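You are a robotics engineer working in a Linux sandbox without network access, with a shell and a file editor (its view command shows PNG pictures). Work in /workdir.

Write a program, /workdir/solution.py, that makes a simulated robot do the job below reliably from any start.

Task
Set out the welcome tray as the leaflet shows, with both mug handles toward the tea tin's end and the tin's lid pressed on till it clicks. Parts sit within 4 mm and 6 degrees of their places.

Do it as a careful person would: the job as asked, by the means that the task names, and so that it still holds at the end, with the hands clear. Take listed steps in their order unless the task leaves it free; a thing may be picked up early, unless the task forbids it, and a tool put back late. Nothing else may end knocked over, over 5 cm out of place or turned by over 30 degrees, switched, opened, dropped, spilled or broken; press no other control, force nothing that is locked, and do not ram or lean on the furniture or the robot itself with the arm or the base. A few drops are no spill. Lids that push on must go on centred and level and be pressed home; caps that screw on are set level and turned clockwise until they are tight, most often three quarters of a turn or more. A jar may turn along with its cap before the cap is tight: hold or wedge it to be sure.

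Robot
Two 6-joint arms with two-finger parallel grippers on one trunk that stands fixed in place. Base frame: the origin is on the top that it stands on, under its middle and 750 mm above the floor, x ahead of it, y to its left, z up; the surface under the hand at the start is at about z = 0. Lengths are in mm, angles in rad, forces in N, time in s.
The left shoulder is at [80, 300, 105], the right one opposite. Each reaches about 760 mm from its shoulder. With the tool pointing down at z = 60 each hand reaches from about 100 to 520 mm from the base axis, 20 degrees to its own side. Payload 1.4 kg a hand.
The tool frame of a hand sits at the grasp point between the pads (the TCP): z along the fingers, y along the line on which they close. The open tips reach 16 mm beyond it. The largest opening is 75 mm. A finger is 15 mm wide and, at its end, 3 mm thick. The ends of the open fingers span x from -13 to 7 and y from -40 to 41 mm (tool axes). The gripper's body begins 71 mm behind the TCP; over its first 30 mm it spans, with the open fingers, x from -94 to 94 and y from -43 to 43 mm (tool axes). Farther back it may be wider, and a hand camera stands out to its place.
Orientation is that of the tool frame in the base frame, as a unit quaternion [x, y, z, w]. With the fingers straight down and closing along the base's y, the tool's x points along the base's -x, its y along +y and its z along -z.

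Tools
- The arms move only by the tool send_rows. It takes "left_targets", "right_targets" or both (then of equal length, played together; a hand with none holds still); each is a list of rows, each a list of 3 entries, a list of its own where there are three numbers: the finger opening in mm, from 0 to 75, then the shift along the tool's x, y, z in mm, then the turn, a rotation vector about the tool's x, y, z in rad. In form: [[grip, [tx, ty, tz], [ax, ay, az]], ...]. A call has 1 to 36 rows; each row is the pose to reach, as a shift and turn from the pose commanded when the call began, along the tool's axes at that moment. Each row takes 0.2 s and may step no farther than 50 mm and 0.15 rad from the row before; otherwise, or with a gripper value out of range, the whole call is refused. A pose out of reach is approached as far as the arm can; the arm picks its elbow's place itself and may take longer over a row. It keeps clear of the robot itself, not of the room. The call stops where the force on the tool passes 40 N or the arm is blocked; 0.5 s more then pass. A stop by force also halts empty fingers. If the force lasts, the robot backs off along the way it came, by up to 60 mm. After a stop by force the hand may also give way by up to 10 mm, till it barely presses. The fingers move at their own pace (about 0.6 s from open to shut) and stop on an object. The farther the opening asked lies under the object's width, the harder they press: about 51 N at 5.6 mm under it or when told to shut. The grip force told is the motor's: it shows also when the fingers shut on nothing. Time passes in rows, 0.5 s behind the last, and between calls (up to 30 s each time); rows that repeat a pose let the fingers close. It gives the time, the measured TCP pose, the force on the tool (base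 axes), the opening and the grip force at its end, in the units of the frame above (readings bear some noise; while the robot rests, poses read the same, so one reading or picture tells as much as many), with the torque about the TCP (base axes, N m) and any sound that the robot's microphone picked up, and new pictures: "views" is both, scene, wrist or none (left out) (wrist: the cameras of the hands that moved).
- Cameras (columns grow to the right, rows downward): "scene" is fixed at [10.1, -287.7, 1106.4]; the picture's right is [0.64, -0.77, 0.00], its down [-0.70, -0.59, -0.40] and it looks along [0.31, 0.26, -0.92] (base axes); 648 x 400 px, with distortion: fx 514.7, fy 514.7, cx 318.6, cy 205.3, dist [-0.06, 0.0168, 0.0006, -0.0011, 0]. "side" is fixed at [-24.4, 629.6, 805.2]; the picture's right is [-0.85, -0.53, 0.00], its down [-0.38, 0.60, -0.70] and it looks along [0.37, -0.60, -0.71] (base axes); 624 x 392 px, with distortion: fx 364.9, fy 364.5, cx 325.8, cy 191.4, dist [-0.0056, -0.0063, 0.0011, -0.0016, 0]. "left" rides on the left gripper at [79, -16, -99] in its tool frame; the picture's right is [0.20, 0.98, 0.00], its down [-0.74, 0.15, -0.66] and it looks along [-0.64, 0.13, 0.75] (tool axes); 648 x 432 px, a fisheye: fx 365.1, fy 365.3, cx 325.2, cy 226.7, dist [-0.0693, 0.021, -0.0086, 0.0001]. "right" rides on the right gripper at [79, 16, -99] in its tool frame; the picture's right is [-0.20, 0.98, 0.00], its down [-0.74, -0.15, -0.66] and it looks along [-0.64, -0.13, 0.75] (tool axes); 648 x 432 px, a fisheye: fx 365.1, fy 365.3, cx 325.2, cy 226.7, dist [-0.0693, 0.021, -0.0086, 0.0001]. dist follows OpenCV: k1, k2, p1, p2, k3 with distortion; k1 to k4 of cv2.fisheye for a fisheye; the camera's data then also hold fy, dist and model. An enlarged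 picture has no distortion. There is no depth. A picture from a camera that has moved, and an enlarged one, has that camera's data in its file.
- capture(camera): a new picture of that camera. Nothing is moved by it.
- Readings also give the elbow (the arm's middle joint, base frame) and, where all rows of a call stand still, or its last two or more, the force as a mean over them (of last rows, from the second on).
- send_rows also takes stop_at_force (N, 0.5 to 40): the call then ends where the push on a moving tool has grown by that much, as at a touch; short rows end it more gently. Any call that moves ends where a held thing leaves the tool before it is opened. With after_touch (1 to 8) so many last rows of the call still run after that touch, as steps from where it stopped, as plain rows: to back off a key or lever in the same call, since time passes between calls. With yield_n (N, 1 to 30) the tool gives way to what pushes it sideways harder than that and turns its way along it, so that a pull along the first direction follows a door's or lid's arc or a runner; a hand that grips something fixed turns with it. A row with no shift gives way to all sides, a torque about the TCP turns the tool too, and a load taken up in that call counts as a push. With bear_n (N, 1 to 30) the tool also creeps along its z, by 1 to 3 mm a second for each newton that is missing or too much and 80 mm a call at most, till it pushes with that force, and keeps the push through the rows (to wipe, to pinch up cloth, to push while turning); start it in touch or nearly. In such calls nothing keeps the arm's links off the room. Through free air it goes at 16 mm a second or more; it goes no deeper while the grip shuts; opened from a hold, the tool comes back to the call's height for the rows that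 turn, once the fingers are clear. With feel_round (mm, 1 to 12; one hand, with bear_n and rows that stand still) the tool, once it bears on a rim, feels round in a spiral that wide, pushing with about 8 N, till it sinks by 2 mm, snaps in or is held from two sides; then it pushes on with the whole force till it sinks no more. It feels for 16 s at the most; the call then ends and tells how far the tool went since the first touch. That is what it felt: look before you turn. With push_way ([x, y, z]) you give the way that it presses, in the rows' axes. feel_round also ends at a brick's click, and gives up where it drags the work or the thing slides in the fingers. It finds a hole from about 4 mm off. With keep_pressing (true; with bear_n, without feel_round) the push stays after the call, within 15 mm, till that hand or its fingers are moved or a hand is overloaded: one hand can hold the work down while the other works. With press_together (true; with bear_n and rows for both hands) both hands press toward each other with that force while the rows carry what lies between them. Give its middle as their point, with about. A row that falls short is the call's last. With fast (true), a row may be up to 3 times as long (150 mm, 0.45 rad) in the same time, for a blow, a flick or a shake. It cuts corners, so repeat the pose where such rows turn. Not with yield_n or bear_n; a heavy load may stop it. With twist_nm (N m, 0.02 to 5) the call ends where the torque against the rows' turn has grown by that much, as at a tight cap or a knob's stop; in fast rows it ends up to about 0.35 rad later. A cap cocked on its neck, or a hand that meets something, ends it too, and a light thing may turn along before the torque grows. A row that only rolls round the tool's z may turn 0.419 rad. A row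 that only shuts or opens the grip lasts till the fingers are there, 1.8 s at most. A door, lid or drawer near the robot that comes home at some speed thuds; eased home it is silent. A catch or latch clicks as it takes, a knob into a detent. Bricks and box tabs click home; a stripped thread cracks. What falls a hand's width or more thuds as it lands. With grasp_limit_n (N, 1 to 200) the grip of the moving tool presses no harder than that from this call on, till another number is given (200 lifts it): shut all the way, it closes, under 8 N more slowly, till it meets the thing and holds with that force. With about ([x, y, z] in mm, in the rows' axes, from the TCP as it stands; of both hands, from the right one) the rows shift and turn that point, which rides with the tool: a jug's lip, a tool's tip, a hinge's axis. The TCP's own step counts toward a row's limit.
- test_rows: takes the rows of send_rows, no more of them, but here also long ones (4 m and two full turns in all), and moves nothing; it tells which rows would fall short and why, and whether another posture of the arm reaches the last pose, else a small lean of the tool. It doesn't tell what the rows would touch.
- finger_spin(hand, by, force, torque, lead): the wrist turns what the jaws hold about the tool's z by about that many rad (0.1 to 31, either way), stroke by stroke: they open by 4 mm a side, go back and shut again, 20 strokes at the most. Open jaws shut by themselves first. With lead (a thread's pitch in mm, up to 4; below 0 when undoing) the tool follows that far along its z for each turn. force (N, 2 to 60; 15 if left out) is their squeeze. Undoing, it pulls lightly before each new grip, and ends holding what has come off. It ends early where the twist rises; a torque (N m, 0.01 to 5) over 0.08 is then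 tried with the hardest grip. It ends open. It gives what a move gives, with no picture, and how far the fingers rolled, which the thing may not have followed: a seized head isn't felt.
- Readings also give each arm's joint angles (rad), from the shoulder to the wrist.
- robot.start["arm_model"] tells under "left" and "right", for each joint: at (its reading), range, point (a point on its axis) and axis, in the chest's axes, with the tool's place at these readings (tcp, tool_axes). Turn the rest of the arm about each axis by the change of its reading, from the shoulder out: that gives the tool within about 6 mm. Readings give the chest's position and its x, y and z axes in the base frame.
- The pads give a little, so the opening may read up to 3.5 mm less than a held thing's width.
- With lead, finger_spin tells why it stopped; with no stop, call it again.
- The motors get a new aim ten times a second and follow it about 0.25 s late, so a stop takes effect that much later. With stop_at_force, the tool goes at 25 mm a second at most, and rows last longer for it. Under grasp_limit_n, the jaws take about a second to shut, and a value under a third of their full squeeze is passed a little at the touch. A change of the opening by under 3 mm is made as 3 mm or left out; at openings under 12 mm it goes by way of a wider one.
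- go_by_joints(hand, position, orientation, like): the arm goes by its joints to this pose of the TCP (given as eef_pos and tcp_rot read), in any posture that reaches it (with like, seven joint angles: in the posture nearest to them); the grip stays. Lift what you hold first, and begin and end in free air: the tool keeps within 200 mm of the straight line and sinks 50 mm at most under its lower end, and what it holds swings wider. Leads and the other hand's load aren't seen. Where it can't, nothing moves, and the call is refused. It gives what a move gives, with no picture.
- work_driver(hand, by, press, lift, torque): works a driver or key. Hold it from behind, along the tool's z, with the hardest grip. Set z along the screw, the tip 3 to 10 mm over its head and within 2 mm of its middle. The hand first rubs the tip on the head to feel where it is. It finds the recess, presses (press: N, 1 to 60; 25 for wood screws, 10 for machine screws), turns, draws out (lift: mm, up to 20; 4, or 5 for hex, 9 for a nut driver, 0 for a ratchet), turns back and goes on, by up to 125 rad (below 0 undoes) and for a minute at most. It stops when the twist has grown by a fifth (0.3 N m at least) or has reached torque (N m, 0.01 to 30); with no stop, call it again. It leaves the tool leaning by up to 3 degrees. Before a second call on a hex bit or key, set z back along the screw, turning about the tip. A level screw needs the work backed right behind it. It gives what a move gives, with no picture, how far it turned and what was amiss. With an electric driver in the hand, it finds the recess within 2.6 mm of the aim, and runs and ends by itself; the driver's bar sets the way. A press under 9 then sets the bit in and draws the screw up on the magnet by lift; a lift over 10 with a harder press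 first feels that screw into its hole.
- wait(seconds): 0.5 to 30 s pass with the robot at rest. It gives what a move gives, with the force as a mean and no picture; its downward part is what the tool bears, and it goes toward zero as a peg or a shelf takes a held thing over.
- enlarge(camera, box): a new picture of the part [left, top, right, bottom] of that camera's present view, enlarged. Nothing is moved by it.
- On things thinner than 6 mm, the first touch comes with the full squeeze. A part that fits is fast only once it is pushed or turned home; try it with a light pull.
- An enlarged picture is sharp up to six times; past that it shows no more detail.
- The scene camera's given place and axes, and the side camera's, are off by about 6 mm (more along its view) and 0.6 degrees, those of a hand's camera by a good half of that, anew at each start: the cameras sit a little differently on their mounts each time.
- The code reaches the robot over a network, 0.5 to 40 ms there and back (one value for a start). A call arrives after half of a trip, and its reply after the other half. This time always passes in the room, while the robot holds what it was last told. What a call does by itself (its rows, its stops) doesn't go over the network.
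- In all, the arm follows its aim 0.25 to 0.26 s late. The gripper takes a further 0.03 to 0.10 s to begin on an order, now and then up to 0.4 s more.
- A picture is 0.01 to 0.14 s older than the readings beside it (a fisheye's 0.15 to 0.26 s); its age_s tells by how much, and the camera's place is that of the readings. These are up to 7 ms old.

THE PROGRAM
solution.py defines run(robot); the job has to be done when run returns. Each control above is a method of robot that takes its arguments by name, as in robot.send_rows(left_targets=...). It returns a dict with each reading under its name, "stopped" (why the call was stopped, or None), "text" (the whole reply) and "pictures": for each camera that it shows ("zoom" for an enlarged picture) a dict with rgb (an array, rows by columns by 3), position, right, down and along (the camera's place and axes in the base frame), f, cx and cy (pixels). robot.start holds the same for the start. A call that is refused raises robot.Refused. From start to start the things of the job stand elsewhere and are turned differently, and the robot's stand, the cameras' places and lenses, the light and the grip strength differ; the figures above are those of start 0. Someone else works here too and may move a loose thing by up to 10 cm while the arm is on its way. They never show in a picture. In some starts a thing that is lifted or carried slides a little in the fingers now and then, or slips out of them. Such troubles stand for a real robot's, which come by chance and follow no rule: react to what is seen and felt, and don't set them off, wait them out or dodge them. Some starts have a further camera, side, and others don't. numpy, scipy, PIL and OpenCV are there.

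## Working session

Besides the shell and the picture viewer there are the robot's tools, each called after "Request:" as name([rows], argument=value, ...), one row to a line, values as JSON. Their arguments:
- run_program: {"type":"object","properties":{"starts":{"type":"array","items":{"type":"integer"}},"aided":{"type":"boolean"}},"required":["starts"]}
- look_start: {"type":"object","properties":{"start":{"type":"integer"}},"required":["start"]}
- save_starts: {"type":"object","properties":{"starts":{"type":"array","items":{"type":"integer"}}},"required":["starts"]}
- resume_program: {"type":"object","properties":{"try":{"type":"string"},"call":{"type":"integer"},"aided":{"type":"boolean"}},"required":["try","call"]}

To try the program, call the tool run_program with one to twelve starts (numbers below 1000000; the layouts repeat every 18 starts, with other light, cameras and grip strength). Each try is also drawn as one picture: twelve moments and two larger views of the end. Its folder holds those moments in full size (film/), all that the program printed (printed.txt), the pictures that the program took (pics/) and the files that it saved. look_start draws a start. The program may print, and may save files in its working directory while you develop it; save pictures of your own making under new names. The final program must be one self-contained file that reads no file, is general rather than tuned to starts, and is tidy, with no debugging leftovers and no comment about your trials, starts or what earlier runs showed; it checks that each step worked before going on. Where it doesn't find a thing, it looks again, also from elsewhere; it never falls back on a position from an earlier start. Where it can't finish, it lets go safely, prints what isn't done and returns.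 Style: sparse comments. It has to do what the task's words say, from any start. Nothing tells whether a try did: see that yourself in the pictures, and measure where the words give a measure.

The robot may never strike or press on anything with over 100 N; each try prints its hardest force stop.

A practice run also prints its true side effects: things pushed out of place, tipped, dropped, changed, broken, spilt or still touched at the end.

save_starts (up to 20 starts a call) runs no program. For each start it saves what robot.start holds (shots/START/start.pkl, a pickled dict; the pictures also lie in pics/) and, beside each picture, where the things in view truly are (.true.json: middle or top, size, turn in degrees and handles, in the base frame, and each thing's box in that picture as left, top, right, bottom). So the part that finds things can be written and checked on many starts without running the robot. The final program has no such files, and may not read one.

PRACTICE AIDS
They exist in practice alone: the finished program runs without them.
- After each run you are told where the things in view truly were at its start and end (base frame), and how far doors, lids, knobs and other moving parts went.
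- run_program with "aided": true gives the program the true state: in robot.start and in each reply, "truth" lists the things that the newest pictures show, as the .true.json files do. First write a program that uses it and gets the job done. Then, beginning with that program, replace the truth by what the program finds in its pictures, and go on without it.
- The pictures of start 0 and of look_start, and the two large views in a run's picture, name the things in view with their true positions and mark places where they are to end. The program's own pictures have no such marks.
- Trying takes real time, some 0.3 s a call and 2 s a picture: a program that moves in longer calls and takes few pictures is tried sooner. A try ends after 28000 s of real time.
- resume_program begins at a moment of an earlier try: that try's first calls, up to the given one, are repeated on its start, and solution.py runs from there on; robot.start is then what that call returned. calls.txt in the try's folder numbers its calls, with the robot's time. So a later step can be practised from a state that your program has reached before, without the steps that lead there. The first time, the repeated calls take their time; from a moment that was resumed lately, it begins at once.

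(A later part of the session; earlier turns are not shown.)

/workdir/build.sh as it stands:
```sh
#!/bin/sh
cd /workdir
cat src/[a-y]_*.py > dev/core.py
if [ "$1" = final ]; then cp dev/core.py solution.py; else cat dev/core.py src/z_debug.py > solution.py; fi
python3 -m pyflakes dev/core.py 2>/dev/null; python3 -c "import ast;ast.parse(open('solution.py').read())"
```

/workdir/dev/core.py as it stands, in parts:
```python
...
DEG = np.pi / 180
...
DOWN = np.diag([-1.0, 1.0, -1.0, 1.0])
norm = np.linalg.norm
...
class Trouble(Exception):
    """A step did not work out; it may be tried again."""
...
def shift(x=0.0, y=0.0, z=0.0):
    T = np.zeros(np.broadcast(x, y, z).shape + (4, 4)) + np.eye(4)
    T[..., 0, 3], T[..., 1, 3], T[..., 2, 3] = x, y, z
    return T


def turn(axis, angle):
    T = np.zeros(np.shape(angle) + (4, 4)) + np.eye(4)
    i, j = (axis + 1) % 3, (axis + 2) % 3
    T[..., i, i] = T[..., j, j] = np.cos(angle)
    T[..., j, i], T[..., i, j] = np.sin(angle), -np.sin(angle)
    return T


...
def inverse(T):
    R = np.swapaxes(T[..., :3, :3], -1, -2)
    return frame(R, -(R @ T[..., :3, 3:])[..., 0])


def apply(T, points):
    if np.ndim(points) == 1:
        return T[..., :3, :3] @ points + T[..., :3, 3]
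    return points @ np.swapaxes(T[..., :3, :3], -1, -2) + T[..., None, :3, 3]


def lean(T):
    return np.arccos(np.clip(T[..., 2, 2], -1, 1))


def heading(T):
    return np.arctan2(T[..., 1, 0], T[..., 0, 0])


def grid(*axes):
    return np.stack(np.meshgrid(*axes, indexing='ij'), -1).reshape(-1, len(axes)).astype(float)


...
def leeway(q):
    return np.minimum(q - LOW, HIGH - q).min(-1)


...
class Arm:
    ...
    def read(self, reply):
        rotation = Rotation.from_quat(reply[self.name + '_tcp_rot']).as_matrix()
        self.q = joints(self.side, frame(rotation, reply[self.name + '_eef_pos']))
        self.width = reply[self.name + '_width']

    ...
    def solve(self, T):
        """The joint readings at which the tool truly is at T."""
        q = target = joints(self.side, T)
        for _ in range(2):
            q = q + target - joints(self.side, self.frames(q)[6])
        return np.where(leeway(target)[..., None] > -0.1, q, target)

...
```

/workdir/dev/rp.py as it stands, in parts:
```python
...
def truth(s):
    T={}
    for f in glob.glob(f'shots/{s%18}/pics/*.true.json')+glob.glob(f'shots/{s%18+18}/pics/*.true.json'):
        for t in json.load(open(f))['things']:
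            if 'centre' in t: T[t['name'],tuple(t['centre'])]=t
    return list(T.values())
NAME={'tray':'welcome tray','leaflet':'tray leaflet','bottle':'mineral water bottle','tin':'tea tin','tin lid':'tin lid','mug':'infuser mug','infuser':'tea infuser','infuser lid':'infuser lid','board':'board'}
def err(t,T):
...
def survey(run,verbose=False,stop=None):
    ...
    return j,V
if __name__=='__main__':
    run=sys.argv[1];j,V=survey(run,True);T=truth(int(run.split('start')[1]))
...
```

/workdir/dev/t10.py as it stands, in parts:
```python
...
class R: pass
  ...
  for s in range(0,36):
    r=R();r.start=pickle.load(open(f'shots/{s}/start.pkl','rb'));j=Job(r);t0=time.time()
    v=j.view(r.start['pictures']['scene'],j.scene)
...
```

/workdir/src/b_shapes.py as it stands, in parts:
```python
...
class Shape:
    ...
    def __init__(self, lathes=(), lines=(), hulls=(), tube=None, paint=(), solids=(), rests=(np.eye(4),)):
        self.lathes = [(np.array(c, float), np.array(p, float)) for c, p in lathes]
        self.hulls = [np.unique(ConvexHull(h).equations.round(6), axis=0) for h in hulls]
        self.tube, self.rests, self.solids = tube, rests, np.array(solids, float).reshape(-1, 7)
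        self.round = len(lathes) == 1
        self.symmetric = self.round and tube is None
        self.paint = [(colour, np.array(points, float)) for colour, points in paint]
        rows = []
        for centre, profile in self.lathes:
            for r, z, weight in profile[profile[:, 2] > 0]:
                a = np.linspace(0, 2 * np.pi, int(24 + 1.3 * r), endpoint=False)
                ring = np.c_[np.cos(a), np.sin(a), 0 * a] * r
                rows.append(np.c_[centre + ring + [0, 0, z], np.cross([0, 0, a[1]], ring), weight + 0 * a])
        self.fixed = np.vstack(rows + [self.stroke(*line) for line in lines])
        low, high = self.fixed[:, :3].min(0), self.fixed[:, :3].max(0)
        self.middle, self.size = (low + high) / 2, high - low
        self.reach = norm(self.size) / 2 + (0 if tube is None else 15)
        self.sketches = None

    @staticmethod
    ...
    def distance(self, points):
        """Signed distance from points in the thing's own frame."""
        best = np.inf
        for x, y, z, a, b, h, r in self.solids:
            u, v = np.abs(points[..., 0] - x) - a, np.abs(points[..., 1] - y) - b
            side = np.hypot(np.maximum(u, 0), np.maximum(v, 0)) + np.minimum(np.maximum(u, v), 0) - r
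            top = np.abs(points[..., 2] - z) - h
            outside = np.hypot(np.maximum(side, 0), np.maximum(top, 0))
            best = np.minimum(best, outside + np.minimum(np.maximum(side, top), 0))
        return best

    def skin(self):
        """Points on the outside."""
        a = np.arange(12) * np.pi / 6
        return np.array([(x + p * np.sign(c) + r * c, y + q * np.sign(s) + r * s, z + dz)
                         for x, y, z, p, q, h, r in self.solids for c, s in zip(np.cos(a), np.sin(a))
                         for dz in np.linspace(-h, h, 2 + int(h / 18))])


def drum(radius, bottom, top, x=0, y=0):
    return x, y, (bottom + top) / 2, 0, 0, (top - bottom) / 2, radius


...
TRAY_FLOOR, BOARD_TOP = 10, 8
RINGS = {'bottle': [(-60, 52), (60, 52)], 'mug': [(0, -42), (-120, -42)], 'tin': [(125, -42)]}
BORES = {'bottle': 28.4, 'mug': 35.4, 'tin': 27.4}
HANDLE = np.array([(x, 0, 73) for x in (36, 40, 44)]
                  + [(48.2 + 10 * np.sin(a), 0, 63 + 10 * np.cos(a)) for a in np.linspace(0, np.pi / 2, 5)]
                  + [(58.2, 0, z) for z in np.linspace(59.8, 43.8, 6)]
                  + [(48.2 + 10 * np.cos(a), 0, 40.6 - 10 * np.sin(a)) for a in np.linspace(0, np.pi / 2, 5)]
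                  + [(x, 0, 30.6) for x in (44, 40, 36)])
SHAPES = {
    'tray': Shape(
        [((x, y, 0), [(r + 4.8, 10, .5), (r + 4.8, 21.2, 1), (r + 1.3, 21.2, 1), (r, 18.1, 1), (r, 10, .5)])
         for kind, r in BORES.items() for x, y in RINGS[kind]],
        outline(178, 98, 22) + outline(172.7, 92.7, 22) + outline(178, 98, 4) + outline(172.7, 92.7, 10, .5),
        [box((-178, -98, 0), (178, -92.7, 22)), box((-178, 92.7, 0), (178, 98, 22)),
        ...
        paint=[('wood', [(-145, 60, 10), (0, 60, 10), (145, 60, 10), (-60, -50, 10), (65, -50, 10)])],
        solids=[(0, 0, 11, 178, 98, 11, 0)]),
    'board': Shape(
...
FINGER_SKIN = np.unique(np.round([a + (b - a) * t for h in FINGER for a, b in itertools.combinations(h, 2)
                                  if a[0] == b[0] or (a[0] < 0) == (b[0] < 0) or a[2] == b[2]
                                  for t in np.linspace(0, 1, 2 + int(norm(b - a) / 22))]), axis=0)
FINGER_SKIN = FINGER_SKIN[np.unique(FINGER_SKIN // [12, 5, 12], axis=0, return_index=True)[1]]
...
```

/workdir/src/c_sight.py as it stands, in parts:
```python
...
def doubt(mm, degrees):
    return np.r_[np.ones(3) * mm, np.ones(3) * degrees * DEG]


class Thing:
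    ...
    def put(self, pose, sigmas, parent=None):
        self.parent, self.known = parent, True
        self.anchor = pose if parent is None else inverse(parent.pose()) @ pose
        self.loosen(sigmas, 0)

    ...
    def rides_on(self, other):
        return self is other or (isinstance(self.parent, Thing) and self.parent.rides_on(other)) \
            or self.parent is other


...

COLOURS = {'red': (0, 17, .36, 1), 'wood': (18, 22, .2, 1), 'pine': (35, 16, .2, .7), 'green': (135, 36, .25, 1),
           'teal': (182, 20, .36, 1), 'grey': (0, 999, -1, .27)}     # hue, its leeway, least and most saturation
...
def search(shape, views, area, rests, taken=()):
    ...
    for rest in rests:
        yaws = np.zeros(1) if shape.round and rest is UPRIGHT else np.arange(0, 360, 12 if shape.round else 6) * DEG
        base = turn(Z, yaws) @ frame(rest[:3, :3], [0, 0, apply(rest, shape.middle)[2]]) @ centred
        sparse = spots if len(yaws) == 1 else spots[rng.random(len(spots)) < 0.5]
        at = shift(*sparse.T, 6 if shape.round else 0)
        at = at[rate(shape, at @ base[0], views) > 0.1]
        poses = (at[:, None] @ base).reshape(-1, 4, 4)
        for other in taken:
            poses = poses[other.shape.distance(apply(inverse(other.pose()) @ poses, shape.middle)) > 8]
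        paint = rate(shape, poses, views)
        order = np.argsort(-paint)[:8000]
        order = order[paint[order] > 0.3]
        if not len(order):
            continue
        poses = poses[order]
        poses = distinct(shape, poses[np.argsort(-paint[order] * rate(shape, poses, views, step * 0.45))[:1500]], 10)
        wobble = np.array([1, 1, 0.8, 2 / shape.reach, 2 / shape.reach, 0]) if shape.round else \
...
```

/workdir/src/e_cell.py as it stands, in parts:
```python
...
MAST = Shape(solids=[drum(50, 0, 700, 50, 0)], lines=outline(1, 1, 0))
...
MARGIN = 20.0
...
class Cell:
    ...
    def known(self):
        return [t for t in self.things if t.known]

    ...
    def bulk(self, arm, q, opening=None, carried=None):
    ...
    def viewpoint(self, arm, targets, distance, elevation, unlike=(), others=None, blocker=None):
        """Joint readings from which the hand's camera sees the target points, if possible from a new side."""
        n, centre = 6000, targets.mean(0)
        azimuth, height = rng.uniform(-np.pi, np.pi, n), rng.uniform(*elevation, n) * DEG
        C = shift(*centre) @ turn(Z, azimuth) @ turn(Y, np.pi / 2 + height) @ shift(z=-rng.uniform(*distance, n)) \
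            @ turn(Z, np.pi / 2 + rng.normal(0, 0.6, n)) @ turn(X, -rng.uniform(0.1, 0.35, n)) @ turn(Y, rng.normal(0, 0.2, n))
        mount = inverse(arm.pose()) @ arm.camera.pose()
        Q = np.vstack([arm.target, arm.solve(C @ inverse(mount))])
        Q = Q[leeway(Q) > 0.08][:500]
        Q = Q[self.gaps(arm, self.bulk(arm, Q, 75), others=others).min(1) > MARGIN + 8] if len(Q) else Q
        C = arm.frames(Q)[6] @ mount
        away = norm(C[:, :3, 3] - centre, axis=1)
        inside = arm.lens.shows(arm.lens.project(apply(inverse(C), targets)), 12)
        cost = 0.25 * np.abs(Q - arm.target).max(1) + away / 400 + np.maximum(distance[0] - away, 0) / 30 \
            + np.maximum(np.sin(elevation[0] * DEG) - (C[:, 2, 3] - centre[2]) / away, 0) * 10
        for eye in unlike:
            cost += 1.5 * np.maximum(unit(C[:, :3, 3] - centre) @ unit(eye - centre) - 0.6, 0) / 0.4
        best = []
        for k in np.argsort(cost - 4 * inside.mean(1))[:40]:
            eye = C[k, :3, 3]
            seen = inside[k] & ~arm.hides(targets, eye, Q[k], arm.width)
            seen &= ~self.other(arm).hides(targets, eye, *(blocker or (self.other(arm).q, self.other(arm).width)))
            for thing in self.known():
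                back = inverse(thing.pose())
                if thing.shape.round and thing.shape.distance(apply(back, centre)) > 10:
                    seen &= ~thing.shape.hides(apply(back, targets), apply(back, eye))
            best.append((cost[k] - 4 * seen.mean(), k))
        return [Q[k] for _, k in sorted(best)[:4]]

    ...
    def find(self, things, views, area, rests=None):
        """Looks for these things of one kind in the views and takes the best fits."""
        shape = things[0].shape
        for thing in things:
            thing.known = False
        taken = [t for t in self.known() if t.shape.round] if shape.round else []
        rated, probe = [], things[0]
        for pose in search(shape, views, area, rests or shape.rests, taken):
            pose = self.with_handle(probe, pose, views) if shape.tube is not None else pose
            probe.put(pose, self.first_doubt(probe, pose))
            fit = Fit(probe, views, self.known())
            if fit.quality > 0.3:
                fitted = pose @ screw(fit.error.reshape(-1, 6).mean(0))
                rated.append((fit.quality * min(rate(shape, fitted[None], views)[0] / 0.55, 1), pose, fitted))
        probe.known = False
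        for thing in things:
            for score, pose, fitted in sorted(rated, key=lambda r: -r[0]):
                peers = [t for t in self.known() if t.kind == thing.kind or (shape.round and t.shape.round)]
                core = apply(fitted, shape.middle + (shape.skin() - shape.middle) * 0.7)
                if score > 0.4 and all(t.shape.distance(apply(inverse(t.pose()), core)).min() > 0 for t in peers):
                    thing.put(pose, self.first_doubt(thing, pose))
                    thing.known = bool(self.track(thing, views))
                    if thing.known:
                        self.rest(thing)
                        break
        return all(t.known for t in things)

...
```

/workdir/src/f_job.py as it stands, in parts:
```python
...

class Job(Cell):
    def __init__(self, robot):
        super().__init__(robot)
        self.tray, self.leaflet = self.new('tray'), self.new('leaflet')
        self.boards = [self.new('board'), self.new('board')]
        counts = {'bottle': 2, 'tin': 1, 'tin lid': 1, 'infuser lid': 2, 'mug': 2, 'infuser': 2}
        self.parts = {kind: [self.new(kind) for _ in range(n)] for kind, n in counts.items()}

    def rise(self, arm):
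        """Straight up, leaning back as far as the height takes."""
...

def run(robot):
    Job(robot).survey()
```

```bash
cd /workdir && python3 - <<'E'
s=open('src/b_shapes.py').read()
s=s.replace("""        solids=[(0, 0, 11, 178, 98, 11, 0)]),""","""        solids=[(0, 0, 5, 178, 98, 5, 0)] + [(0, 95.3 * s, 11, 178, 2.7, 11, 0) for s in (-1, 1)]
        + [(175.3 * s, 0, 11, 2.7, 98, 11, 0) for s in (-1, 1)]
        + [drum(r + 4.8, 0, 21.2, x, y) for kind, r in BORES.items() for x, y in RINGS[kind]]),""")
s=s.replace('''    def skin(self):
        """Points on the outside."""
        a = np.arange(12) * np.pi / 6
        return np.array([(x + p * np.sign(c) + r * c, y + q * np.sign(s) + r * s, z + dz)
                         for x, y, z, p, q, h, r in self.solids for c, s in zip(np.cos(a), np.sin(a))
                         for dz in np.linspace(-h, h, 2 + int(h / 18))])

''','')
s=s.replace("        self.sketches = None\n","""        self.skin = np.array([(x + p * np.sign(np.cos(a)) + r * np.cos(a), y + q * np.sign(np.sin(a)) + r * np.sin(a), z + dz)
                              for x, y, z, p, q, h, r in self.solids for a in np.arange(12) * np.pi / 6
                              for dz in np.linspace(-h, h, 2 + int(h / 18))])
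        self.sketches = None
""")
s=s.replace("best))\n        return best\n\n\n\ndef","best))\n        return best\n\n\ndef")
open('src/b_shapes.py','w').write(s)
s=open('src/c_sight.py').read()
s=s.replace("'pine': (35, 16, .2, .7)","'pine': (38, 12, .2, .7)")
s=s.replace("""poses = poses[other.shape.distance(apply(inverse(other.pose()) @ poses, shape.middle)) > 8]""","""poses = poses[other.shape.distance(apply(inverse(other.pose()) @ poses, shape.middle)) > shape.size.min() / 3 + 60 * (not shape.round)]""")
open('src/c_sight.py','w').write(s)
s=open('src/e_cell.py').read()
s=s.replace('.skin()','.skin')
s=s.replace("taken = [t for t in self.known() if t.shape.round] if shape.round else []","taken = [t for t in self.known() if t.shape.round == shape.round]")
s=s.replace("peers = [t for t in self.known() if t.kind == thing.kind or (shape.round and t.shape.round)]","peers = [t for t in self.known() if t.shape.round == shape.round]")
s=s.replace("""                if score > 0.4 and all(t.shape.distance(apply(inverse(t.pose()), core)).min() > 0 for t in peers):""","""                core = np.vstack([core, (core + core.mean(0)) / 2])
                if score > 0.4 and all(t.shape.distance(apply(inverse(t.pose()), core)).min() > 1 for t in peers):""")
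s=s.replace("""        Q = Q[leeway(Q) > 0.08][:500]
        Q = Q[self.gaps(arm, self.bulk(arm, Q, 75), others=others).min(1) > MARGIN + 8] if len(Q) else Q
""","""        Q = Q[(leeway(Q) > 0.08) & (np.abs(Q[:, 4]) < 0.8) & (np.abs(Q[:, 5]) < 1.6)][:500]
        if not len(Q):
            return []
        points, radii = self.bulk(arm, Q, 75)
        Q = Q[(self.gaps(arm, (points, radii), others=others).min(1) > MARGIN + 8)
              & ((np.abs(points[..., :2]) + radii[:, None]).max(1) < [540, 600]).all(1)]
""")
s=s.replace("cost = 0.25 * np.abs(Q - arm.target).max(1) + away / 400","cost = 0.25 * np.abs(Q - arm.target).max(1) + np.abs(Q[:, 4:]) @ [0.4, 0.15] + away / 400")
s=s.replace("n, centre = 6000,","n, centre = 10000,")
open('src/e_cell.py','w').write(s)
E
cat > src/f_plan.py <<'E'
# ---------------------------------------------------------------- grips and plans

class Grip:
    """A way to hold a round part: the tool's pose in the part's frame, before any turn about its axis."""

    def __init__(self, kind, width, tip, depth, tilt, play=9, cost=0.0):
        t = tilt * DEG
        drop = max(x * np.sin(t) for x in (7.6, -3)) + (16 - depth) * np.cos(t)
        self.pose = shift(z=tip + drop) @ turn(Y, -t) @ DOWN @ shift(z=-depth)
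        self.width, self.opening = width, min(width + 2 * play, 75)
        self.cost = cost + abs(tilt - 15) / 30 + (9 - play) / 3
        steps = np.arange(20, 120, 4.0)
        tips = apply(self.pose @ shift(z=-steps), grid((-3, 7.6), [0], [16]))
        self.back = steps[(SHAPES[kind].distance(tips).min(1) > 16).argmax()]


GRIPS = {
    'bottle': [Grip('bottle', 27, 146, 6, t, 12) for t in range(5, 70, 10)]
    + [Grip('bottle', 54, 72, 5, t, play, 2) for t in (50, 60, 70, 80) for play in (9, 5)],
    'tin': [Grip('tin', 52, 36, 4, t) for t in range(-15, 70, 10)],
    'tin lid': [Grip('tin lid', 55, 2.5, 10, t) for t in range(-15, 50, 10)],
    'mug': [Grip('mug', 68, 55, 4, t) for t in range(-25, 60, 10)],
    'infuser': [Grip('infuser', 54, 60, 11, t) for t in range(-15, 60, 10)],
    'infuser lid': [Grip('infuser lid', 17, 15.5, 8, t, 12) for t in range(-15, 60, 10)],
}
WEIGHTS = {'bottle': 3.0, 'tin': 0.8, 'tin lid': 0.1, 'mug': 2.0, 'infuser': 0.5, 'infuser lid': 0.2}     # N
SPINS = turn(Z, np.arange(24) * 15 * DEG)
NOBODY = np.zeros((0, 3)), np.zeros(0)


class Place:
    """Where a part is to stand: a pose in the frame of its host, and how deep it goes in there."""

    def __init__(self, host, seat, depth):
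        self.host, self.seat, self.depth = host, seat, depth

    def pose(self):
        return self.seat if self.host is None else self.host.pose() @ self.seat

    def miss(self, thing):
        """How far a thing is off sideways, upward, in lean and about its axis."""
        T = inverse(self.pose()) @ thing.pose()
        return norm(apply(T, thing.shape.middle * [0, 0, 1])[:2]), T[2, 3], lean(T), 0 if thing.shape.symmetric else abs(heading(T))


def hosts(thing):
    return [] if not isinstance(thing, Thing) else [thing] + hosts(thing.parent)


class Planner(Cell):
    def costs(self, arm, thing, pose, tools, lift, opening, back, skip=()):
        """What speaks against holding the thing at this pose with each of these tool poses."""
        stages = np.stack([tools, tools @ shift(z=-back), shift(z=lift) @ tools])
        Q = arm.solve(stages)
        room = leeway(Q).min(0)
        cost, fine = np.full(len(tools), np.inf), np.nonzero(room > 0.06)[0]
        if len(fine):
            gaps = self.gaps(arm, arm.bulk(Q[:, fine].reshape(-1, 6), opening), (thing,), NOBODY)
            gaps[:, 0] += self.floor
            gaps = gaps.reshape(3, len(fine), -1).min(0)
            if thing.shape.tube is not None:
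                hand = apply(inverse(pose), arm.bulk(Q[0, fine], opening)[0][:, -2 * len(FINGER_SKIN):])
                gaps = np.c_[gaps, norm(hand[:, :, None] - HANDLE, axis=-1).min((1, 2)) - 9]
            cost[fine] = np.where(gaps.min(1) > 0.5, (np.maximum(14 - gaps, 0) ** 2).sum(1) / 25, np.inf) \
                + np.maximum(0.25 - room[fine], 0) ** 2 * 60 + np.abs(Q[0, fine, 4:]) @ [0.8, 0.4]
        return cost

    def table(self, arm, thing, pose, depth):
        """The costs of all grips and spins."""
        if thing.shape.symmetric:
            pose = pose @ turn(Z, np.arctan2(pose[2, 1], pose[2, 0]))
        grips = GRIPS[thing.kind]
        tools = np.array([pose @ SPINS @ g.pose for g in grips])
        cost = np.array([self.costs(arm, thing, pose, T, depth + 18, g.opening, g.back) for g, T in zip(grips, tools)])
        if lean(pose) > 40 * DEG:
            cost[[g.pose[2, 3] > 140 for g in grips]] = np.inf
            cost += 40 * np.maximum(np.abs(tools[..., 2, 1]) - 0.1, 0)
        return cost, tools

    def best(self, thing, first, second):
        """The cheapest way to carry a thing between two tables of costs: cost, arm, grip and the two tool poses."""
        plans = []
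        for arm in self.arms:
            (a, pick), (b, drop) = first[arm], second[arm]
            for k, grip in enumerate(GRIPS[thing.kind]):
                i, j = (a[k].argmin(), b[k].argmin()) if thing.shape.symmetric else [(a[k] + b[k]).argmin()] * 2
                plans.append((a[k, i] + b[k, j] + grip.cost, arm, grip, pick[k, i], drop[k, j]))
        return min(plans, key=lambda plan: plan[0])

    def free_places(self, thing, near):
        """Level spots with room round them, the nearest first."""
        spots = grid(np.arange(160, 461, 20), np.arange(-440, 441, 20), [0])
        good = MAST.distance(spots + [0, 0, 50]) > 70
        radius = thing.shape.size[0] / 2
        for other in self.known():
            local = apply(inverse(other.pose()), spots + [0, 0, 5])
            inside = (other.shape.size[:2] / 2 - np.abs(local[:, :2])).min(1)
            if other.kind == 'board':
                good &= np.abs(inside) > radius + 8
                spots[inside > 0, 2] = BOARD_TOP
            elif not other.rides_on(thing):
                gap = other.shape.distance(apply(inverse(other.pose()), spots + [0, 0, 12]))
                good &= gap > radius + (15 if other.kind == 'tray' else 38)
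        spots = spots[good]
        chosen = []
        for spot in spots[np.argsort(norm(spots[:, :2] - near[:2], axis=1))]:
            if all(norm(spot - c) > 45 for c in chosen):
                chosen.append(spot)
        return [Place(None, shift(*spot), 0) for spot in chosen]

    def plan(self, thing, place):
        """Arm, grip, tool poses and the place of the next carry; where no one grip does it, a place on the way."""
        def tables(pose, depth):
            return {arm: self.table(arm, thing, pose, depth) for arm in self.arms}

        seated = place.miss(thing)[0] < 12
        first, last = tables(thing.pose(), place.depth if seated else 8), tables(place.pose(), place.depth)
        plans = [(*self.best(thing, first, last), place)]
        if plans[0][0] > 14:
            stops = self.free_places(thing, (thing.middle() + place.pose()[:3, 3]) / 2)[:10]
            if not thing.shape.symmetric:
                stops = [Place(s.host, s.seat @ T, s.depth) for s in [place] + stops[:2] for T in SPINS[::2]]
            for stop in stops:
                middle = tables(stop.pose(), max(stop.depth, 8))
                cost, *rest = self.best(thing, first, middle)
                plans.append((cost + self.best(thing, middle, last)[0] + 6, *rest, stop))
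        cost, *plan = min(plans, key=lambda plan: plan[0])
        print('plan', thing.kind, round(cost, 1), plan[0].name, 'direct' if plan[-1] is place else plan[-1].pose()[:3, 3], plan[0].solve(plan[2]) / DEG, plan[0].solve(plan[3]) / DEG, GRIPS[thing.kind].index(plan[1]))
        if not np.isfinite(cost):
            raise Trouble(f'no grip reaches the {thing.kind} and its place')
        return plan


E
mv src/f_job.py src/g_job.py
cat > dev/t11.py <<'E'
from rp import *
def world(s):
    r=R();r.start=pickle.load(open(f'shots/{s}/start.pkl','rb'));j=Job(r);j.floor=25;T=truth(s);used=[]
    for t in j.things:
        for x in T:
            if x['name'].endswith(NAME[t.kind]) and not any(norm(np.subtract(x['centre'],u))<3 for u in used):
                c=np.array(x['centre']);used.append(c);Rm=turn(Z,x['yaw']*DEG);mid=t.shape.middle*[0,0,1]
                if t.kind=='mug': mid=np.array([15,0,42.5])
                if t.kind=='tray': mid=np.array([0,0,11])
                if t.kind=='leaflet': Rm=turn(Z,(x['yaw']+90)*DEG)@turn(Y,-59*DEG);c=c-[22,0,0]
                elif x['tilt']>60: Rm=turn(Z,(90 if x['tilt']>85 else -90)*DEG)@turn(Y,x['tilt']*DEG)
                elif x['tilt']: Rm=turn(Z,-90*DEG)@turn(Y,x['tilt']*DEG)
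                t.put(shift(*c)@Rm@shift(*-mid),doubt(0,0));break
    return j
if __name__=='__main__':
  for s in map(int,sys.argv[1:]):
    j=world(s);print('==',s,[t.kind for t in j.things if not t.known])
    for kind,places in j.steps():
        for p in places:
            t=j.choose(kind,p);t0=time.time()
            try: j.plan(t,p)
            except Trouble as e: print(e)
            t.put(p.pose(),doubt(0,0),p.host);j.done[t]=p
E
python3 - <<'E'
s=open('/workdir/src/g_job.py').read()
s=s.replace('class Job(Cell)','class Job(Planner)')
s=s.replace("for kind, n in counts.items()}\n","for kind, n in counts.items()}\n        self.done = {}\n")
s=s[:s.index('def run(robot)')].rstrip()+'''

    def steps(self):
        """The leaflet's steps: which kind of part goes to which places."""
        def rings(kind):
            places = [Place(self.tray, shift(x, y, TRAY_FLOOR), 11) for x, y in RINGS[kind]]
            source = np.mean([t.middle() for t in self.parts[kind]], 0)
            return kind, sorted(places, key=lambda p: -norm(p.pose()[:3, 3] - source))

        def onto(kind, host, height, depth):
            return kind, [Place(t, shift(z=height), depth) for t in self.done if t.kind == host]

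        yield rings('bottle')
        yield rings('tin')
        yield onto('tin lid', 'tin', 57, 13)
        yield rings('mug')
        yield onto('infuser', 'mug', 30, 55)
        yield onto('infuser lid', 'infuser', 62.7, 7)

    def choose(self, kind, place):
        """Of the loose parts of a kind, the nearest upright one."""
        loose = [t for t in self.parts[kind] if t not in self.done]
        return min(loose, key=lambda t: norm(t.middle() - place.pose()[:3, 3]) + 200 * lean(t.pose()))


def run(robot):
    Job(robot).survey()
'''
open('/workdir/src/g_job.py','w').write(s)
E
./build.sh; time python3 dev/t11.py 0 1 2 8 11 4 | cut -c1-170
```

```text
== 0 []
plan bottle -0.2 right direct [ 1.7  9.4 88.  47.8 -3.6 -5.2] [52.  25.8 65.9 53.4  2.3  3.3] 3
plan bottle 10.9 right direct [-43.3  30.8  87.1  58.8 -17.3  43.3] [ 44.2  -7.2 147.  -29.4  10.5   3.9] 11
plan tin 0.1 right direct [ 11.3  10.  107.6  47.5  -0.7  -2.6] [ 41.1   1.1 116.9  47.1  -1.8  -6.7] 3
plan tin lid 5.1 right direct [ -6.8  -0.  126.4  38.7  -1.5  -5.6] [ 41.1  -0.2 112.8  52.5  -1.8  -6.7] 3
plan mug 3.1 left direct [ -7.3  -6.8 120.5  61.7   2.1  24.6] [-48.6  17.8  93.1  69.7  -5.  -96.6] 3
plan mug 2.0 left direct [ 28.   -7.6 121.2  66.4  -5.  -90. ] [-44.6   0.1 113.7  64.7   4.8  72.3] 3
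plan infuser 3.4 left direct [ -3.3   5.4 107.2  52.5  -0.3  -1.2] [-53.2  13.1  90.9  61.    1.    3.6] 3
plan infuser 3.1 left direct [ 14.2   8.3 103.9  52.8   0.3   1.2] [-38.6  -6.8 112.   59.8   0.9   3.3] 3
plan infuser lid 0.1 left direct [ 4.2 25.4 91.8 47.9  1.6  6. ] [-53.2  13.4  86.4  65.2   1.    3.6] 3
plan infuser lid 0.4 right direct [-24.9 -11.8 135.3  31.5  -0.8  -1.7] [64.8 34.5 57.9 62.6  0.8  1.7] 4
== 1 []
plan bottle -0.3 right direct [-10.1   5.   92.9  47.   -0.1  -0.1] [48.7 27.7 63.1 54.3  1.6  2.2] 3
plan bottle inf left direct [-22.3  56.2 105.5 -84.7  67.2 -12. ] [-49.   57.   13.8 105.4   3.2  39.9] 0
no grip reaches the bottle and its place
plan tin 0.1 right direct [-20.1   7.7 110.3  47.1  -0.5  -2. ] [ 37.6   3.  114.9  47.2   1.7   6.4] 3
plan tin lid 5.1 right direct [  6.2 -15.  139.2  40.9  -1.8  -6.6] [ 37.6   1.7 110.9  52.6   1.7   6.4] 3
plan mug 3.5 left direct [ -6.6  -7.1 120.8  61.7   2.1  25.3] [-46.8  22.7  86.4  71.2  -5.  -92.8] 3
plan mug 2.0 left direct [ 28.8  -7.5 121.1  66.3  -5.  -89.2] [-42.2   5.5 108.1  65.3   4.9  76.8] 3
plan infuser 3.4 left direct [ -3.   -4.1 118.3  40.8  -0.4  -0.9] [-52.    8.2  98.3  48.7  -3.4  -7.2] 4
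plan infuser 3.1 left direct [ 14.8   8.2 103.9  52.8   0.5   1.7] [-36.5  -1.  106.6  59.5   1.9   7.3] 3
plan infuser lid 0.1 left direct [ 4.5 25.2 92.1 47.8  1.7  6.3] [-51.3  18.2  80.2  66.7  -1.9  -7. ] 3
plan infuser lid 0.6 right direct [-45.8  -3.9 128.9  45.3 -14.9   3.9] [61.4 36.  55.5 63.5  0.2  0.4] 4
== 2 []
plan bottle -0.5 right direct [ 6.1  4.1 90.6 60.4  2.6  5.6] [66.6 18.3 73.  63.8  1.9  4.1] 2
plan bottle -0.5 right direct [-9.9  2.9 91.9 60.5  3.4  7.4] [53.2 -0.2 94.6 60.7  2.6  5.6] 2
plan tin 0.9 right direct [ 10.  -16.  133.6  37.4   1.7   3.6] [ 61.3  48.6  50.1  59.4 -12.5 -28.3] 4
plan tin lid 6.6 right direct [  0.7 -54.2 160.   39.3  -3.   -4.4] [ 57.7  42.2  58.   55.2 -25.8 -43.6] 5
plan mug 0.7 left direct [ 11.4 -38.1 140.7  52.5  -2.8  -6. ] [-48.2  34.4  70.   52.7  10.2  22.7] 5
plan mug 0.7 left direct [ 40.7 -15.6 127.   59.4  11.9  51.7] [-42.5  18.   92.6  54.9   4.   15. ] 4
plan infuser 4.0 left direct [ 11.4 -23.7 136.2  32.7   4.8   6.9] [-48.6  22.4  83.5  39.5   5.4   7.8] 5
plan infuser 3.6 left direct [ 28.3  -7.9 121.7  41.3  -2.   -4.2] [-41.    7.9  98.5  49.5   7.1  15.5] 4
plan infuser lid 0.1 right direct [-21.5 -16.1 136.9  44.3   1.4   5.3] [37.1 21.1 76.3 67.6  1.3  4.9] 3
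plan infuser lid -0.0 left direct [ 16.   16.7 103.9  44.4  -0.5  -1.9] [-42.6  17.5  81.2  66.3   0.1   0.4] 3
== 8 []
plan bottle -0.2 right direct [-10.8  10.5  86.7  47.9  -2.7  -3.9] [50.2 30.9 58.2 56.1  3.   4.3] 3
plan bottle inf left direct [-24.2  60.3  94.2 -76.6  65.4 -11. ] [-48.1  56.2  13.8 106.3   3.3  41.8] 0
no grip reaches the bottle and its place
plan tin 0.1 right direct [ -4.    0.7 117.8  46.6   1.3   4.9] [ 40.5   4.6 113.2  47.2  -1.2  -4.4] 3
plan tin lid 5.1 right direct [ -4.7 -15.4 139.5  40.9  -0.2  -0.7] [ 40.5   3.2 109.2  52.6  -1.2  -4.4] 3
plan mug 3.1 left direct [ -3.   -7.8 121.4  62.    2.5  29.9] [-45.2  19.8  90.4  69.8  -5.  -90.2] 3
plan mug 2.0 left direct [ 31.9  -5.6 119.4  65.7  -5.  -85. ] [-39.7   3.1 110.6  65.5   4.9  80.3] 3
plan infuser 3.4 left direct [ -0.   -4.6 118.8  40.9   1.3   2.7] [-50.3   5.1 101.9  48.2  -2.3  -4.8] 4
plan infuser 3.1 left direct [ 17.1   9.1 103.   53.    1.3   5. ] [-33.8  -3.1 108.6  59.5  -1.   -3.7] 3
plan infuser lid 0.1 left direct [ 6.1 25.2 92.1 47.8 -1.5 -5.7] [-49.9  14.9  84.5  65.6  -1.3  -4.7] 3
plan infuser lid 0.8 right direct [-23.5 -12.7 139.5  18.5   4.9   7. ] [62.6 27.9 71.4 45.7  1.5  2.2] 5
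== 11 []
plan bottle -0.6 right direct [-35.8  -4.1  98.8  60.4  -1.6  -3.5] [45.4  8.7 84.9 61.3  0.2  0.3] 2
plan bottle -0.6 right direct [-26.7  14.3  78.6  62.1  -2.   -4.3] [ 28.8  -7.2 101.1  61.1  -0.5  -1.1] 2
plan tin 0.1 right direct [-12.7  -3.3 121.7  46.6  -0.7  -2.6] [ 25.4 -23.1 136.2  51.9  -1.2  -4.4] 3
plan tin lid 5.1 right direct [-49.9  -6.7 132.7  39.1  -1.5  -5.7] [ 25.4 -24.1 131.4  57.8  -1.2  -4.5] 3
plan mug 2.9 left direct [-33.6 -15.  126.4  72.5  14.5 104.9] [-67.   31.1  73.8  60.2  -1.8  -6.7] 4
plan mug 2.8 left direct [-12.4 -21.  131.1  67.8   4.6  65.5] [-53.5  10.6 102.2  68.   -4.9 -98.5] 3
plan infuser 3.5 left direct [-24.7 -10.5 123.8  41.8  -2.8  -6.1] [-67.6  20.2  83.2  51.8  -3.2  -6.9] 4
plan infuser 3.1 left direct [ -3.4  -5.1 117.6  52.4  -0.1  -0.4] [-58.6   6.   99.3  59.7   0.4   1.4] 3
plan infuser lid 0.0 right direct [ -9.7 -27.4 143.7  48.8   0.3   1.3] [ 50.7  -6.2 107.3  64.    1.5   5.5] 3
plan infuser lid 0.0 left direct [-11.5  15.5 105.4  44.2   1.7   6.2] [-58.6   6.2  94.9  63.9   0.4   1.4] 3
== 4 ['leaflet']
plan bottle 0.5 left direct [-49.6  31.8  68.7  24.8  -7.   -5. ] [-21.  -19.9 125.5  19.5  -1.7  -1.2] 5
plan bottle -0.2 left direct [-60.3  28.9  61.7  54.4  -1.9  -2.7] [-37.2   7.2  90.   47.8  -1.8  -2.6] 3
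plan tin 0.3 right direct [-24.5 -10.8 130.2  52.5 -13.7   8.4] [52.3 19.2 95.3 50.4 -1.  -3.5] 3
plan tin lid 3.9 right direct [-14.9   9.8 117.2  46.8  -5.7  46.5] [52.3 18.2 91.4 55.5 -1.  -3.6] 3
plan mug 1.8 left direct [ 25.5 -10.  122.7  58.3  12.   52.6] [-37.1   5.2 107.6  64.  -14.7 -77.7] 4
plan mug 1.8 left direct [ 37.8   5.4 108.5  65.3   4.9  80.7] [ -6.9  -2.6 116.3  65.2  -4.9 -77.9] 3
plan infuser 3.0 left direct [ 18.1   8.1 104.1  52.8   0.3   1. ] [-36.8   0.6 105.   59.4  -0.7  -2.7] 3
plan infuser 3.1 left direct [33.  17.1 93.  54.9  0.3  1. ] [-13.2  -9.  113.9  60.2   1.5   5.6] 3
plan infuser lid 0.4 right direct [ 16.6  -4.2 129.   30.3   1.5   3.3] [60.9 35.4 56.5 63.2  2.1  4.4] 4
plan infuser lid 0.1 left direct [21.6 30.3 84.5 50.3  1.2  4.4] [-13.3  -8.8 109.5  64.3   1.5   5.5] 3
real	0m13.352s
user	0m13.473s
sys	0m0.061s
```

```bash
cd /workdir && cat > dev/t12.py <<'E'
from t11 import *
for s in (1,8,3):
    j=world(s);t=[b for b in j.parts['bottle'] if lean(b.pose())>1][0];arm=j.arms[1];pose=t.pose();pose=pose@turn(Z,np.arctan2(pose[2,1],pose[2,0]))
    names=['floor','mast','arm']+[x.kind for x in j.known() if x is not t]
    print(s,t.middle(),'gap to leaflet',j.leaflet.shape.distance(apply(inverse(j.leaflet.pose())@pose,t.shape.skin)).min())
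    for tilt in (55,70):
      for depth in (5,10):
        g=Grip('bottle',54,72,depth,tilt,4)
        for sp in (0,10,20,30):
            T=pose@turn(Z,(180+sp)*DEG)@g.pose
            if T[2,2]>0: T=pose@turn(Z,sp*DEG)@g.pose
            if T[0,2]<-0.1: T=pose@turn(Z,-2*sp*DEG)@inverse(pose)@T
            Q=arm.solve(np.array([T,T@shift(z=-g.back)]));G=j.gaps(arm,arm.bulk(Q,g.opening),(t,),NOBODY);G[:,0]+=25;G=G.min(0)
            print(tilt,depth,sp,T[:3,2],Q[0]/DEG,leeway(Q).round(2)*100,{n:int(x) for n,x in zip(names,G) if x<12})
E
python3 dev/t12.py
```

```text
1 [ 472. -119.   26.] gap to leaflet 32.91183938468534
55 5 0 [ 0.  -0.6 -0.8] [ 37.6  78.9  13.8 110.5  27.  -46.7] [-39. -50.] {'floor': 10, 'tray': 0}
55 5 10 [ 0.1 -0.6 -0.8] [ 39.   78.3  13.8 105.2  32.4 -42.8] [-30. -43.] {'floor': 9, 'tray': -1}
55 5 20 [ 0.3 -0.6 -0.8] [ 40.5  62.2  46.5  83.   38.2 -39.1] [  9. -36.] {'floor': 5, 'tray': -1}
55 5 30 [ 0.4 -0.6 -0.7] [ 41.9  55.6  60.7  70.   44.5 -35.9] [31. -2.] {'floor': 1, 'tray': -4}
55 10 0 [ 0.  -0.6 -0.8] [ 37.6  78.5  13.8 110.9  27.  -46.7] [-40. -50.] {'tray': 4}
55 10 10 [ 0.1 -0.6 -0.8] [ 39.1  77.8  13.8 105.7  32.3 -42.7] [-31. -43.] {'tray': 0}
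55 10 20 [ 0.3 -0.6 -0.8] [ 40.6  61.6  46.7  83.5  38.2 -39. ] [  8. -36.] {'floor': 9, 'tray': 0}
55 10 30 [ 0.4 -0.6 -0.7] [ 42.   55.   61.   70.4  44.4 -35.7] [31. -1.] {'floor': 4, 'tray': -2}
70 5 0 [ 0.  -0.3 -0.9] [ 34.4  68.3  25.9  97.4  16.4 -53.9] [-16. -38.] {'tray': 3}
70 5 10 [ 0.2 -0.3 -0.9] [ 36.1  53.6  54.3  76.4  21.9 -51.3] [ 20. -10.] {'floor': 9, 'tray': 3}
70 5 20 [ 0.3 -0.3 -0.9] [ 37.9  45.6  70.3  61.3  27.9 -49.2] [46. 24.] {'floor': 4, 'tray': -1}
70 5 30 [ 0.5 -0.3 -0.8] [ 39.7  40.   82.8  47.3  34.3 -47.9] [71. 50.] {'floor': 0, 'tray': -1}
70 10 0 [ 0.  -0.3 -0.9] [ 34.4  69.3  22.8  99.5  16.4 -53.9] [-20. -38.] {'tray': 3}
70 10 10 [ 0.2 -0.3 -0.9] [ 36.1  53.3  53.9  77.2  21.9 -51.3] [ 19. -10.] {'tray': 4}
70 10 20 [ 0.3 -0.3 -0.9] [ 38.   45.   70.2  62.   27.9 -49.1] [45. 24.] {'floor': 9, 'tray': 1}
70 10 30 [ 0.5 -0.3 -0.8] [ 39.9  39.3  82.9  47.9  34.3 -47.7] [70. 50.] {'floor': 4, 'tray': -2}
8 [ 499. -147.   27.] gap to leaflet -3.730532045093966
55 5 0 [ 0.  -0.6 -0.8] [ 33.4  78.7  13.8 108.6  28.6 -51.1] [-36. -47.] {'floor': 11, 'tray': 4, 'leaflet': 1}
55 5 10 [ 0.1 -0.6 -0.8] [ 34.7  78.1  13.8 102.7  33.5 -47.8] [-26. -39.] {'floor': 10, 'leaflet': -5}
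55 5 20 [ 0.3 -0.6 -0.8] [ 35.9  61.9  46.7  79.6  39.  -44.8] [ 15. -31.] {'floor': 6, 'tray': 7, 'leaflet': -4}
55 5 30 [ 0.4 -0.6 -0.7] [ 37.2  54.7  62.1  64.9  44.8 -42.4] [40.  9.] {'floor': 2, 'tray': 0, 'leaflet': -1}
55 10 0 [ 0.  -0.6 -0.8] [ 33.4  78.3  13.8 109.   28.6 -51.1] [-37. -47.] {'tray': 6, 'leaflet': 3}
55 10 10 [ 0.1 -0.6 -0.8] [ 34.7  77.7  13.8 103.1  33.5 -47.7] [-27. -39.] {'leaflet': -3}
55 10 20 [ 0.3 -0.6 -0.8] [ 36.   61.3  46.9  80.   38.9 -44.7] [ 14. -31.] {'floor': 10, 'tray': 9, 'leaflet': -1}
55 10 30 [ 0.4 -0.6 -0.7] [ 37.4  54.1  62.4  65.3  44.8 -42.2] [40. 10.] {'floor': 5, 'tray': 0, 'leaflet': 2}
70 5 0 [ 0.  -0.3 -0.9] [ 30.   74.3  13.8 102.3  17.2 -58.4] [-25. -35.] {'leaflet': -7}
70 5 10 [ 0.2 -0.3 -0.9] [ 31.5  55.1  51.3  76.1  22.1 -56.2] [ 21. -11.] {'floor': 10, 'leaflet': -7}
70 5 20 [ 0.3 -0.3 -0.9] [ 33.1  46.2  69.   59.5  27.5 -54.6] [50. 28.] {'floor': 5, 'leaflet': -5}
70 5 30 [ 0.5 -0.3 -0.8] [ 34.7  40.1  82.6  44.1  33.3 -53.8] [77. 56.] {'floor': 1, 'leaflet': -1}
70 10 0 [ 0.  -0.3 -0.9] [ 30.   73.8  13.8 102.8  17.2 -58.4] [-26. -36.] {'leaflet': -4}
70 10 10 [ 0.2 -0.3 -0.9] [ 31.6  54.8  50.8  76.9  22.1 -56.2] [ 19. -10.] {'leaflet': -4}
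70 10 20 [ 0.3 -0.3 -0.9] [ 33.2  45.6  69.   60.1  27.5 -54.5] [49. 28.] {'floor': 10, 'leaflet': -1}
70 10 30 [ 0.5 -0.3 -0.8] [ 34.9  39.4  82.8  44.7  33.3 -53.6] [75. 57.] {'floor': 5, 'leaflet': 2}
3 [ 456. -202.   27.] gap to leaflet -3.1115665442675002
55 5 0 [ 0.  -0.6 -0.8] [ 30.7  55.2  58.5  85.9  29.6 -54.1] [  4. -42.] {'leaflet': -18}
55 5 10 [ 0.1 -0.6 -0.8] [ 32.   48.2  71.3  73.3  34.2 -50.9] [26. -5.] {'floor': 11, 'leaflet': -9}
55 5 20 [ 0.3 -0.6 -0.8] [ 33.4  42.8  82.   61.3  39.3 -48.1] [46. 17.] {'floor': 6, 'tray': 7, 'leaflet': -3}
55 5 30 [ 0.4 -0.6 -0.7] [ 34.8  38.5  91.3  49.4  44.8 -45.9] [67. 37.] {'floor': 2, 'tray': 0, 'leaflet': 0}
55 10 0 [ 0.  -0.6 -0.8] [ 30.7  55.   58.   86.6  29.6 -54.1] [  2. -39.] {'leaflet': -15}
55 10 10 [ 0.1 -0.6 -0.8] [ 32.   47.8  71.1  73.9  34.2 -50.9] [24. -5.] {'leaflet': -7}
55 10 20 [ 0.3 -0.6 -0.8] [ 33.5  42.2  82.   61.9  39.3 -48. ] [45. 18.] {'floor': 10, 'tray': 9, 'leaflet': 0}
55 10 30 [ 0.4 -0.6 -0.7] [ 34.9  37.9  91.5  50.   44.8 -45.7] [66. 38.] {'floor': 5, 'tray': 1, 'leaflet': 4}
70 5 0 [ 0.  -0.3 -0.9] [ 26.7  45.1  69.1  75.1  17.8 -61.9] [22. -4.] {'leaflet': -7}
70 5 10 [ 0.2 -0.3 -0.9] [ 28.2  37.3  82.7  61.1  22.2 -59.8] [47. 24.] {'floor': 10, 'leaflet': -5}
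70 5 20 [ 0.3 -0.3 -0.9] [ 29.9  31.   94.6  47.4  27.2 -58.3] [71. 49.] {'floor': 5, 'leaflet': -3}
70 5 30 [ 0.5 -0.3 -0.8] [ 31.6  26.2 105.2  33.4  32.5 -57.4] [95. 73.] {'floor': 1, 'leaflet': 0}
70 10 0 [ 0.  -0.3 -0.9] [ 26.7  44.9  68.4  76.   17.8 -61.9] [21. -4.] {'leaflet': -4}
70 10 10 [ 0.2 -0.3 -0.9] [ 28.3  36.8  82.4  61.9  22.2 -59.7] [45. 24.] {'leaflet': -2}
70 10 20 [ 0.3 -0.3 -0.9] [ 30.   30.4  94.5  48.2  27.2 -58.1] [69. 49.] {'floor': 10, 'leaflet': 0}
70 10 30 [ 0.5 -0.3 -0.8] [ 31.8  25.4 105.3  34.2  32.6 -57.2] [94. 73.] {'floor': 5, 'leaflet': 4}
```

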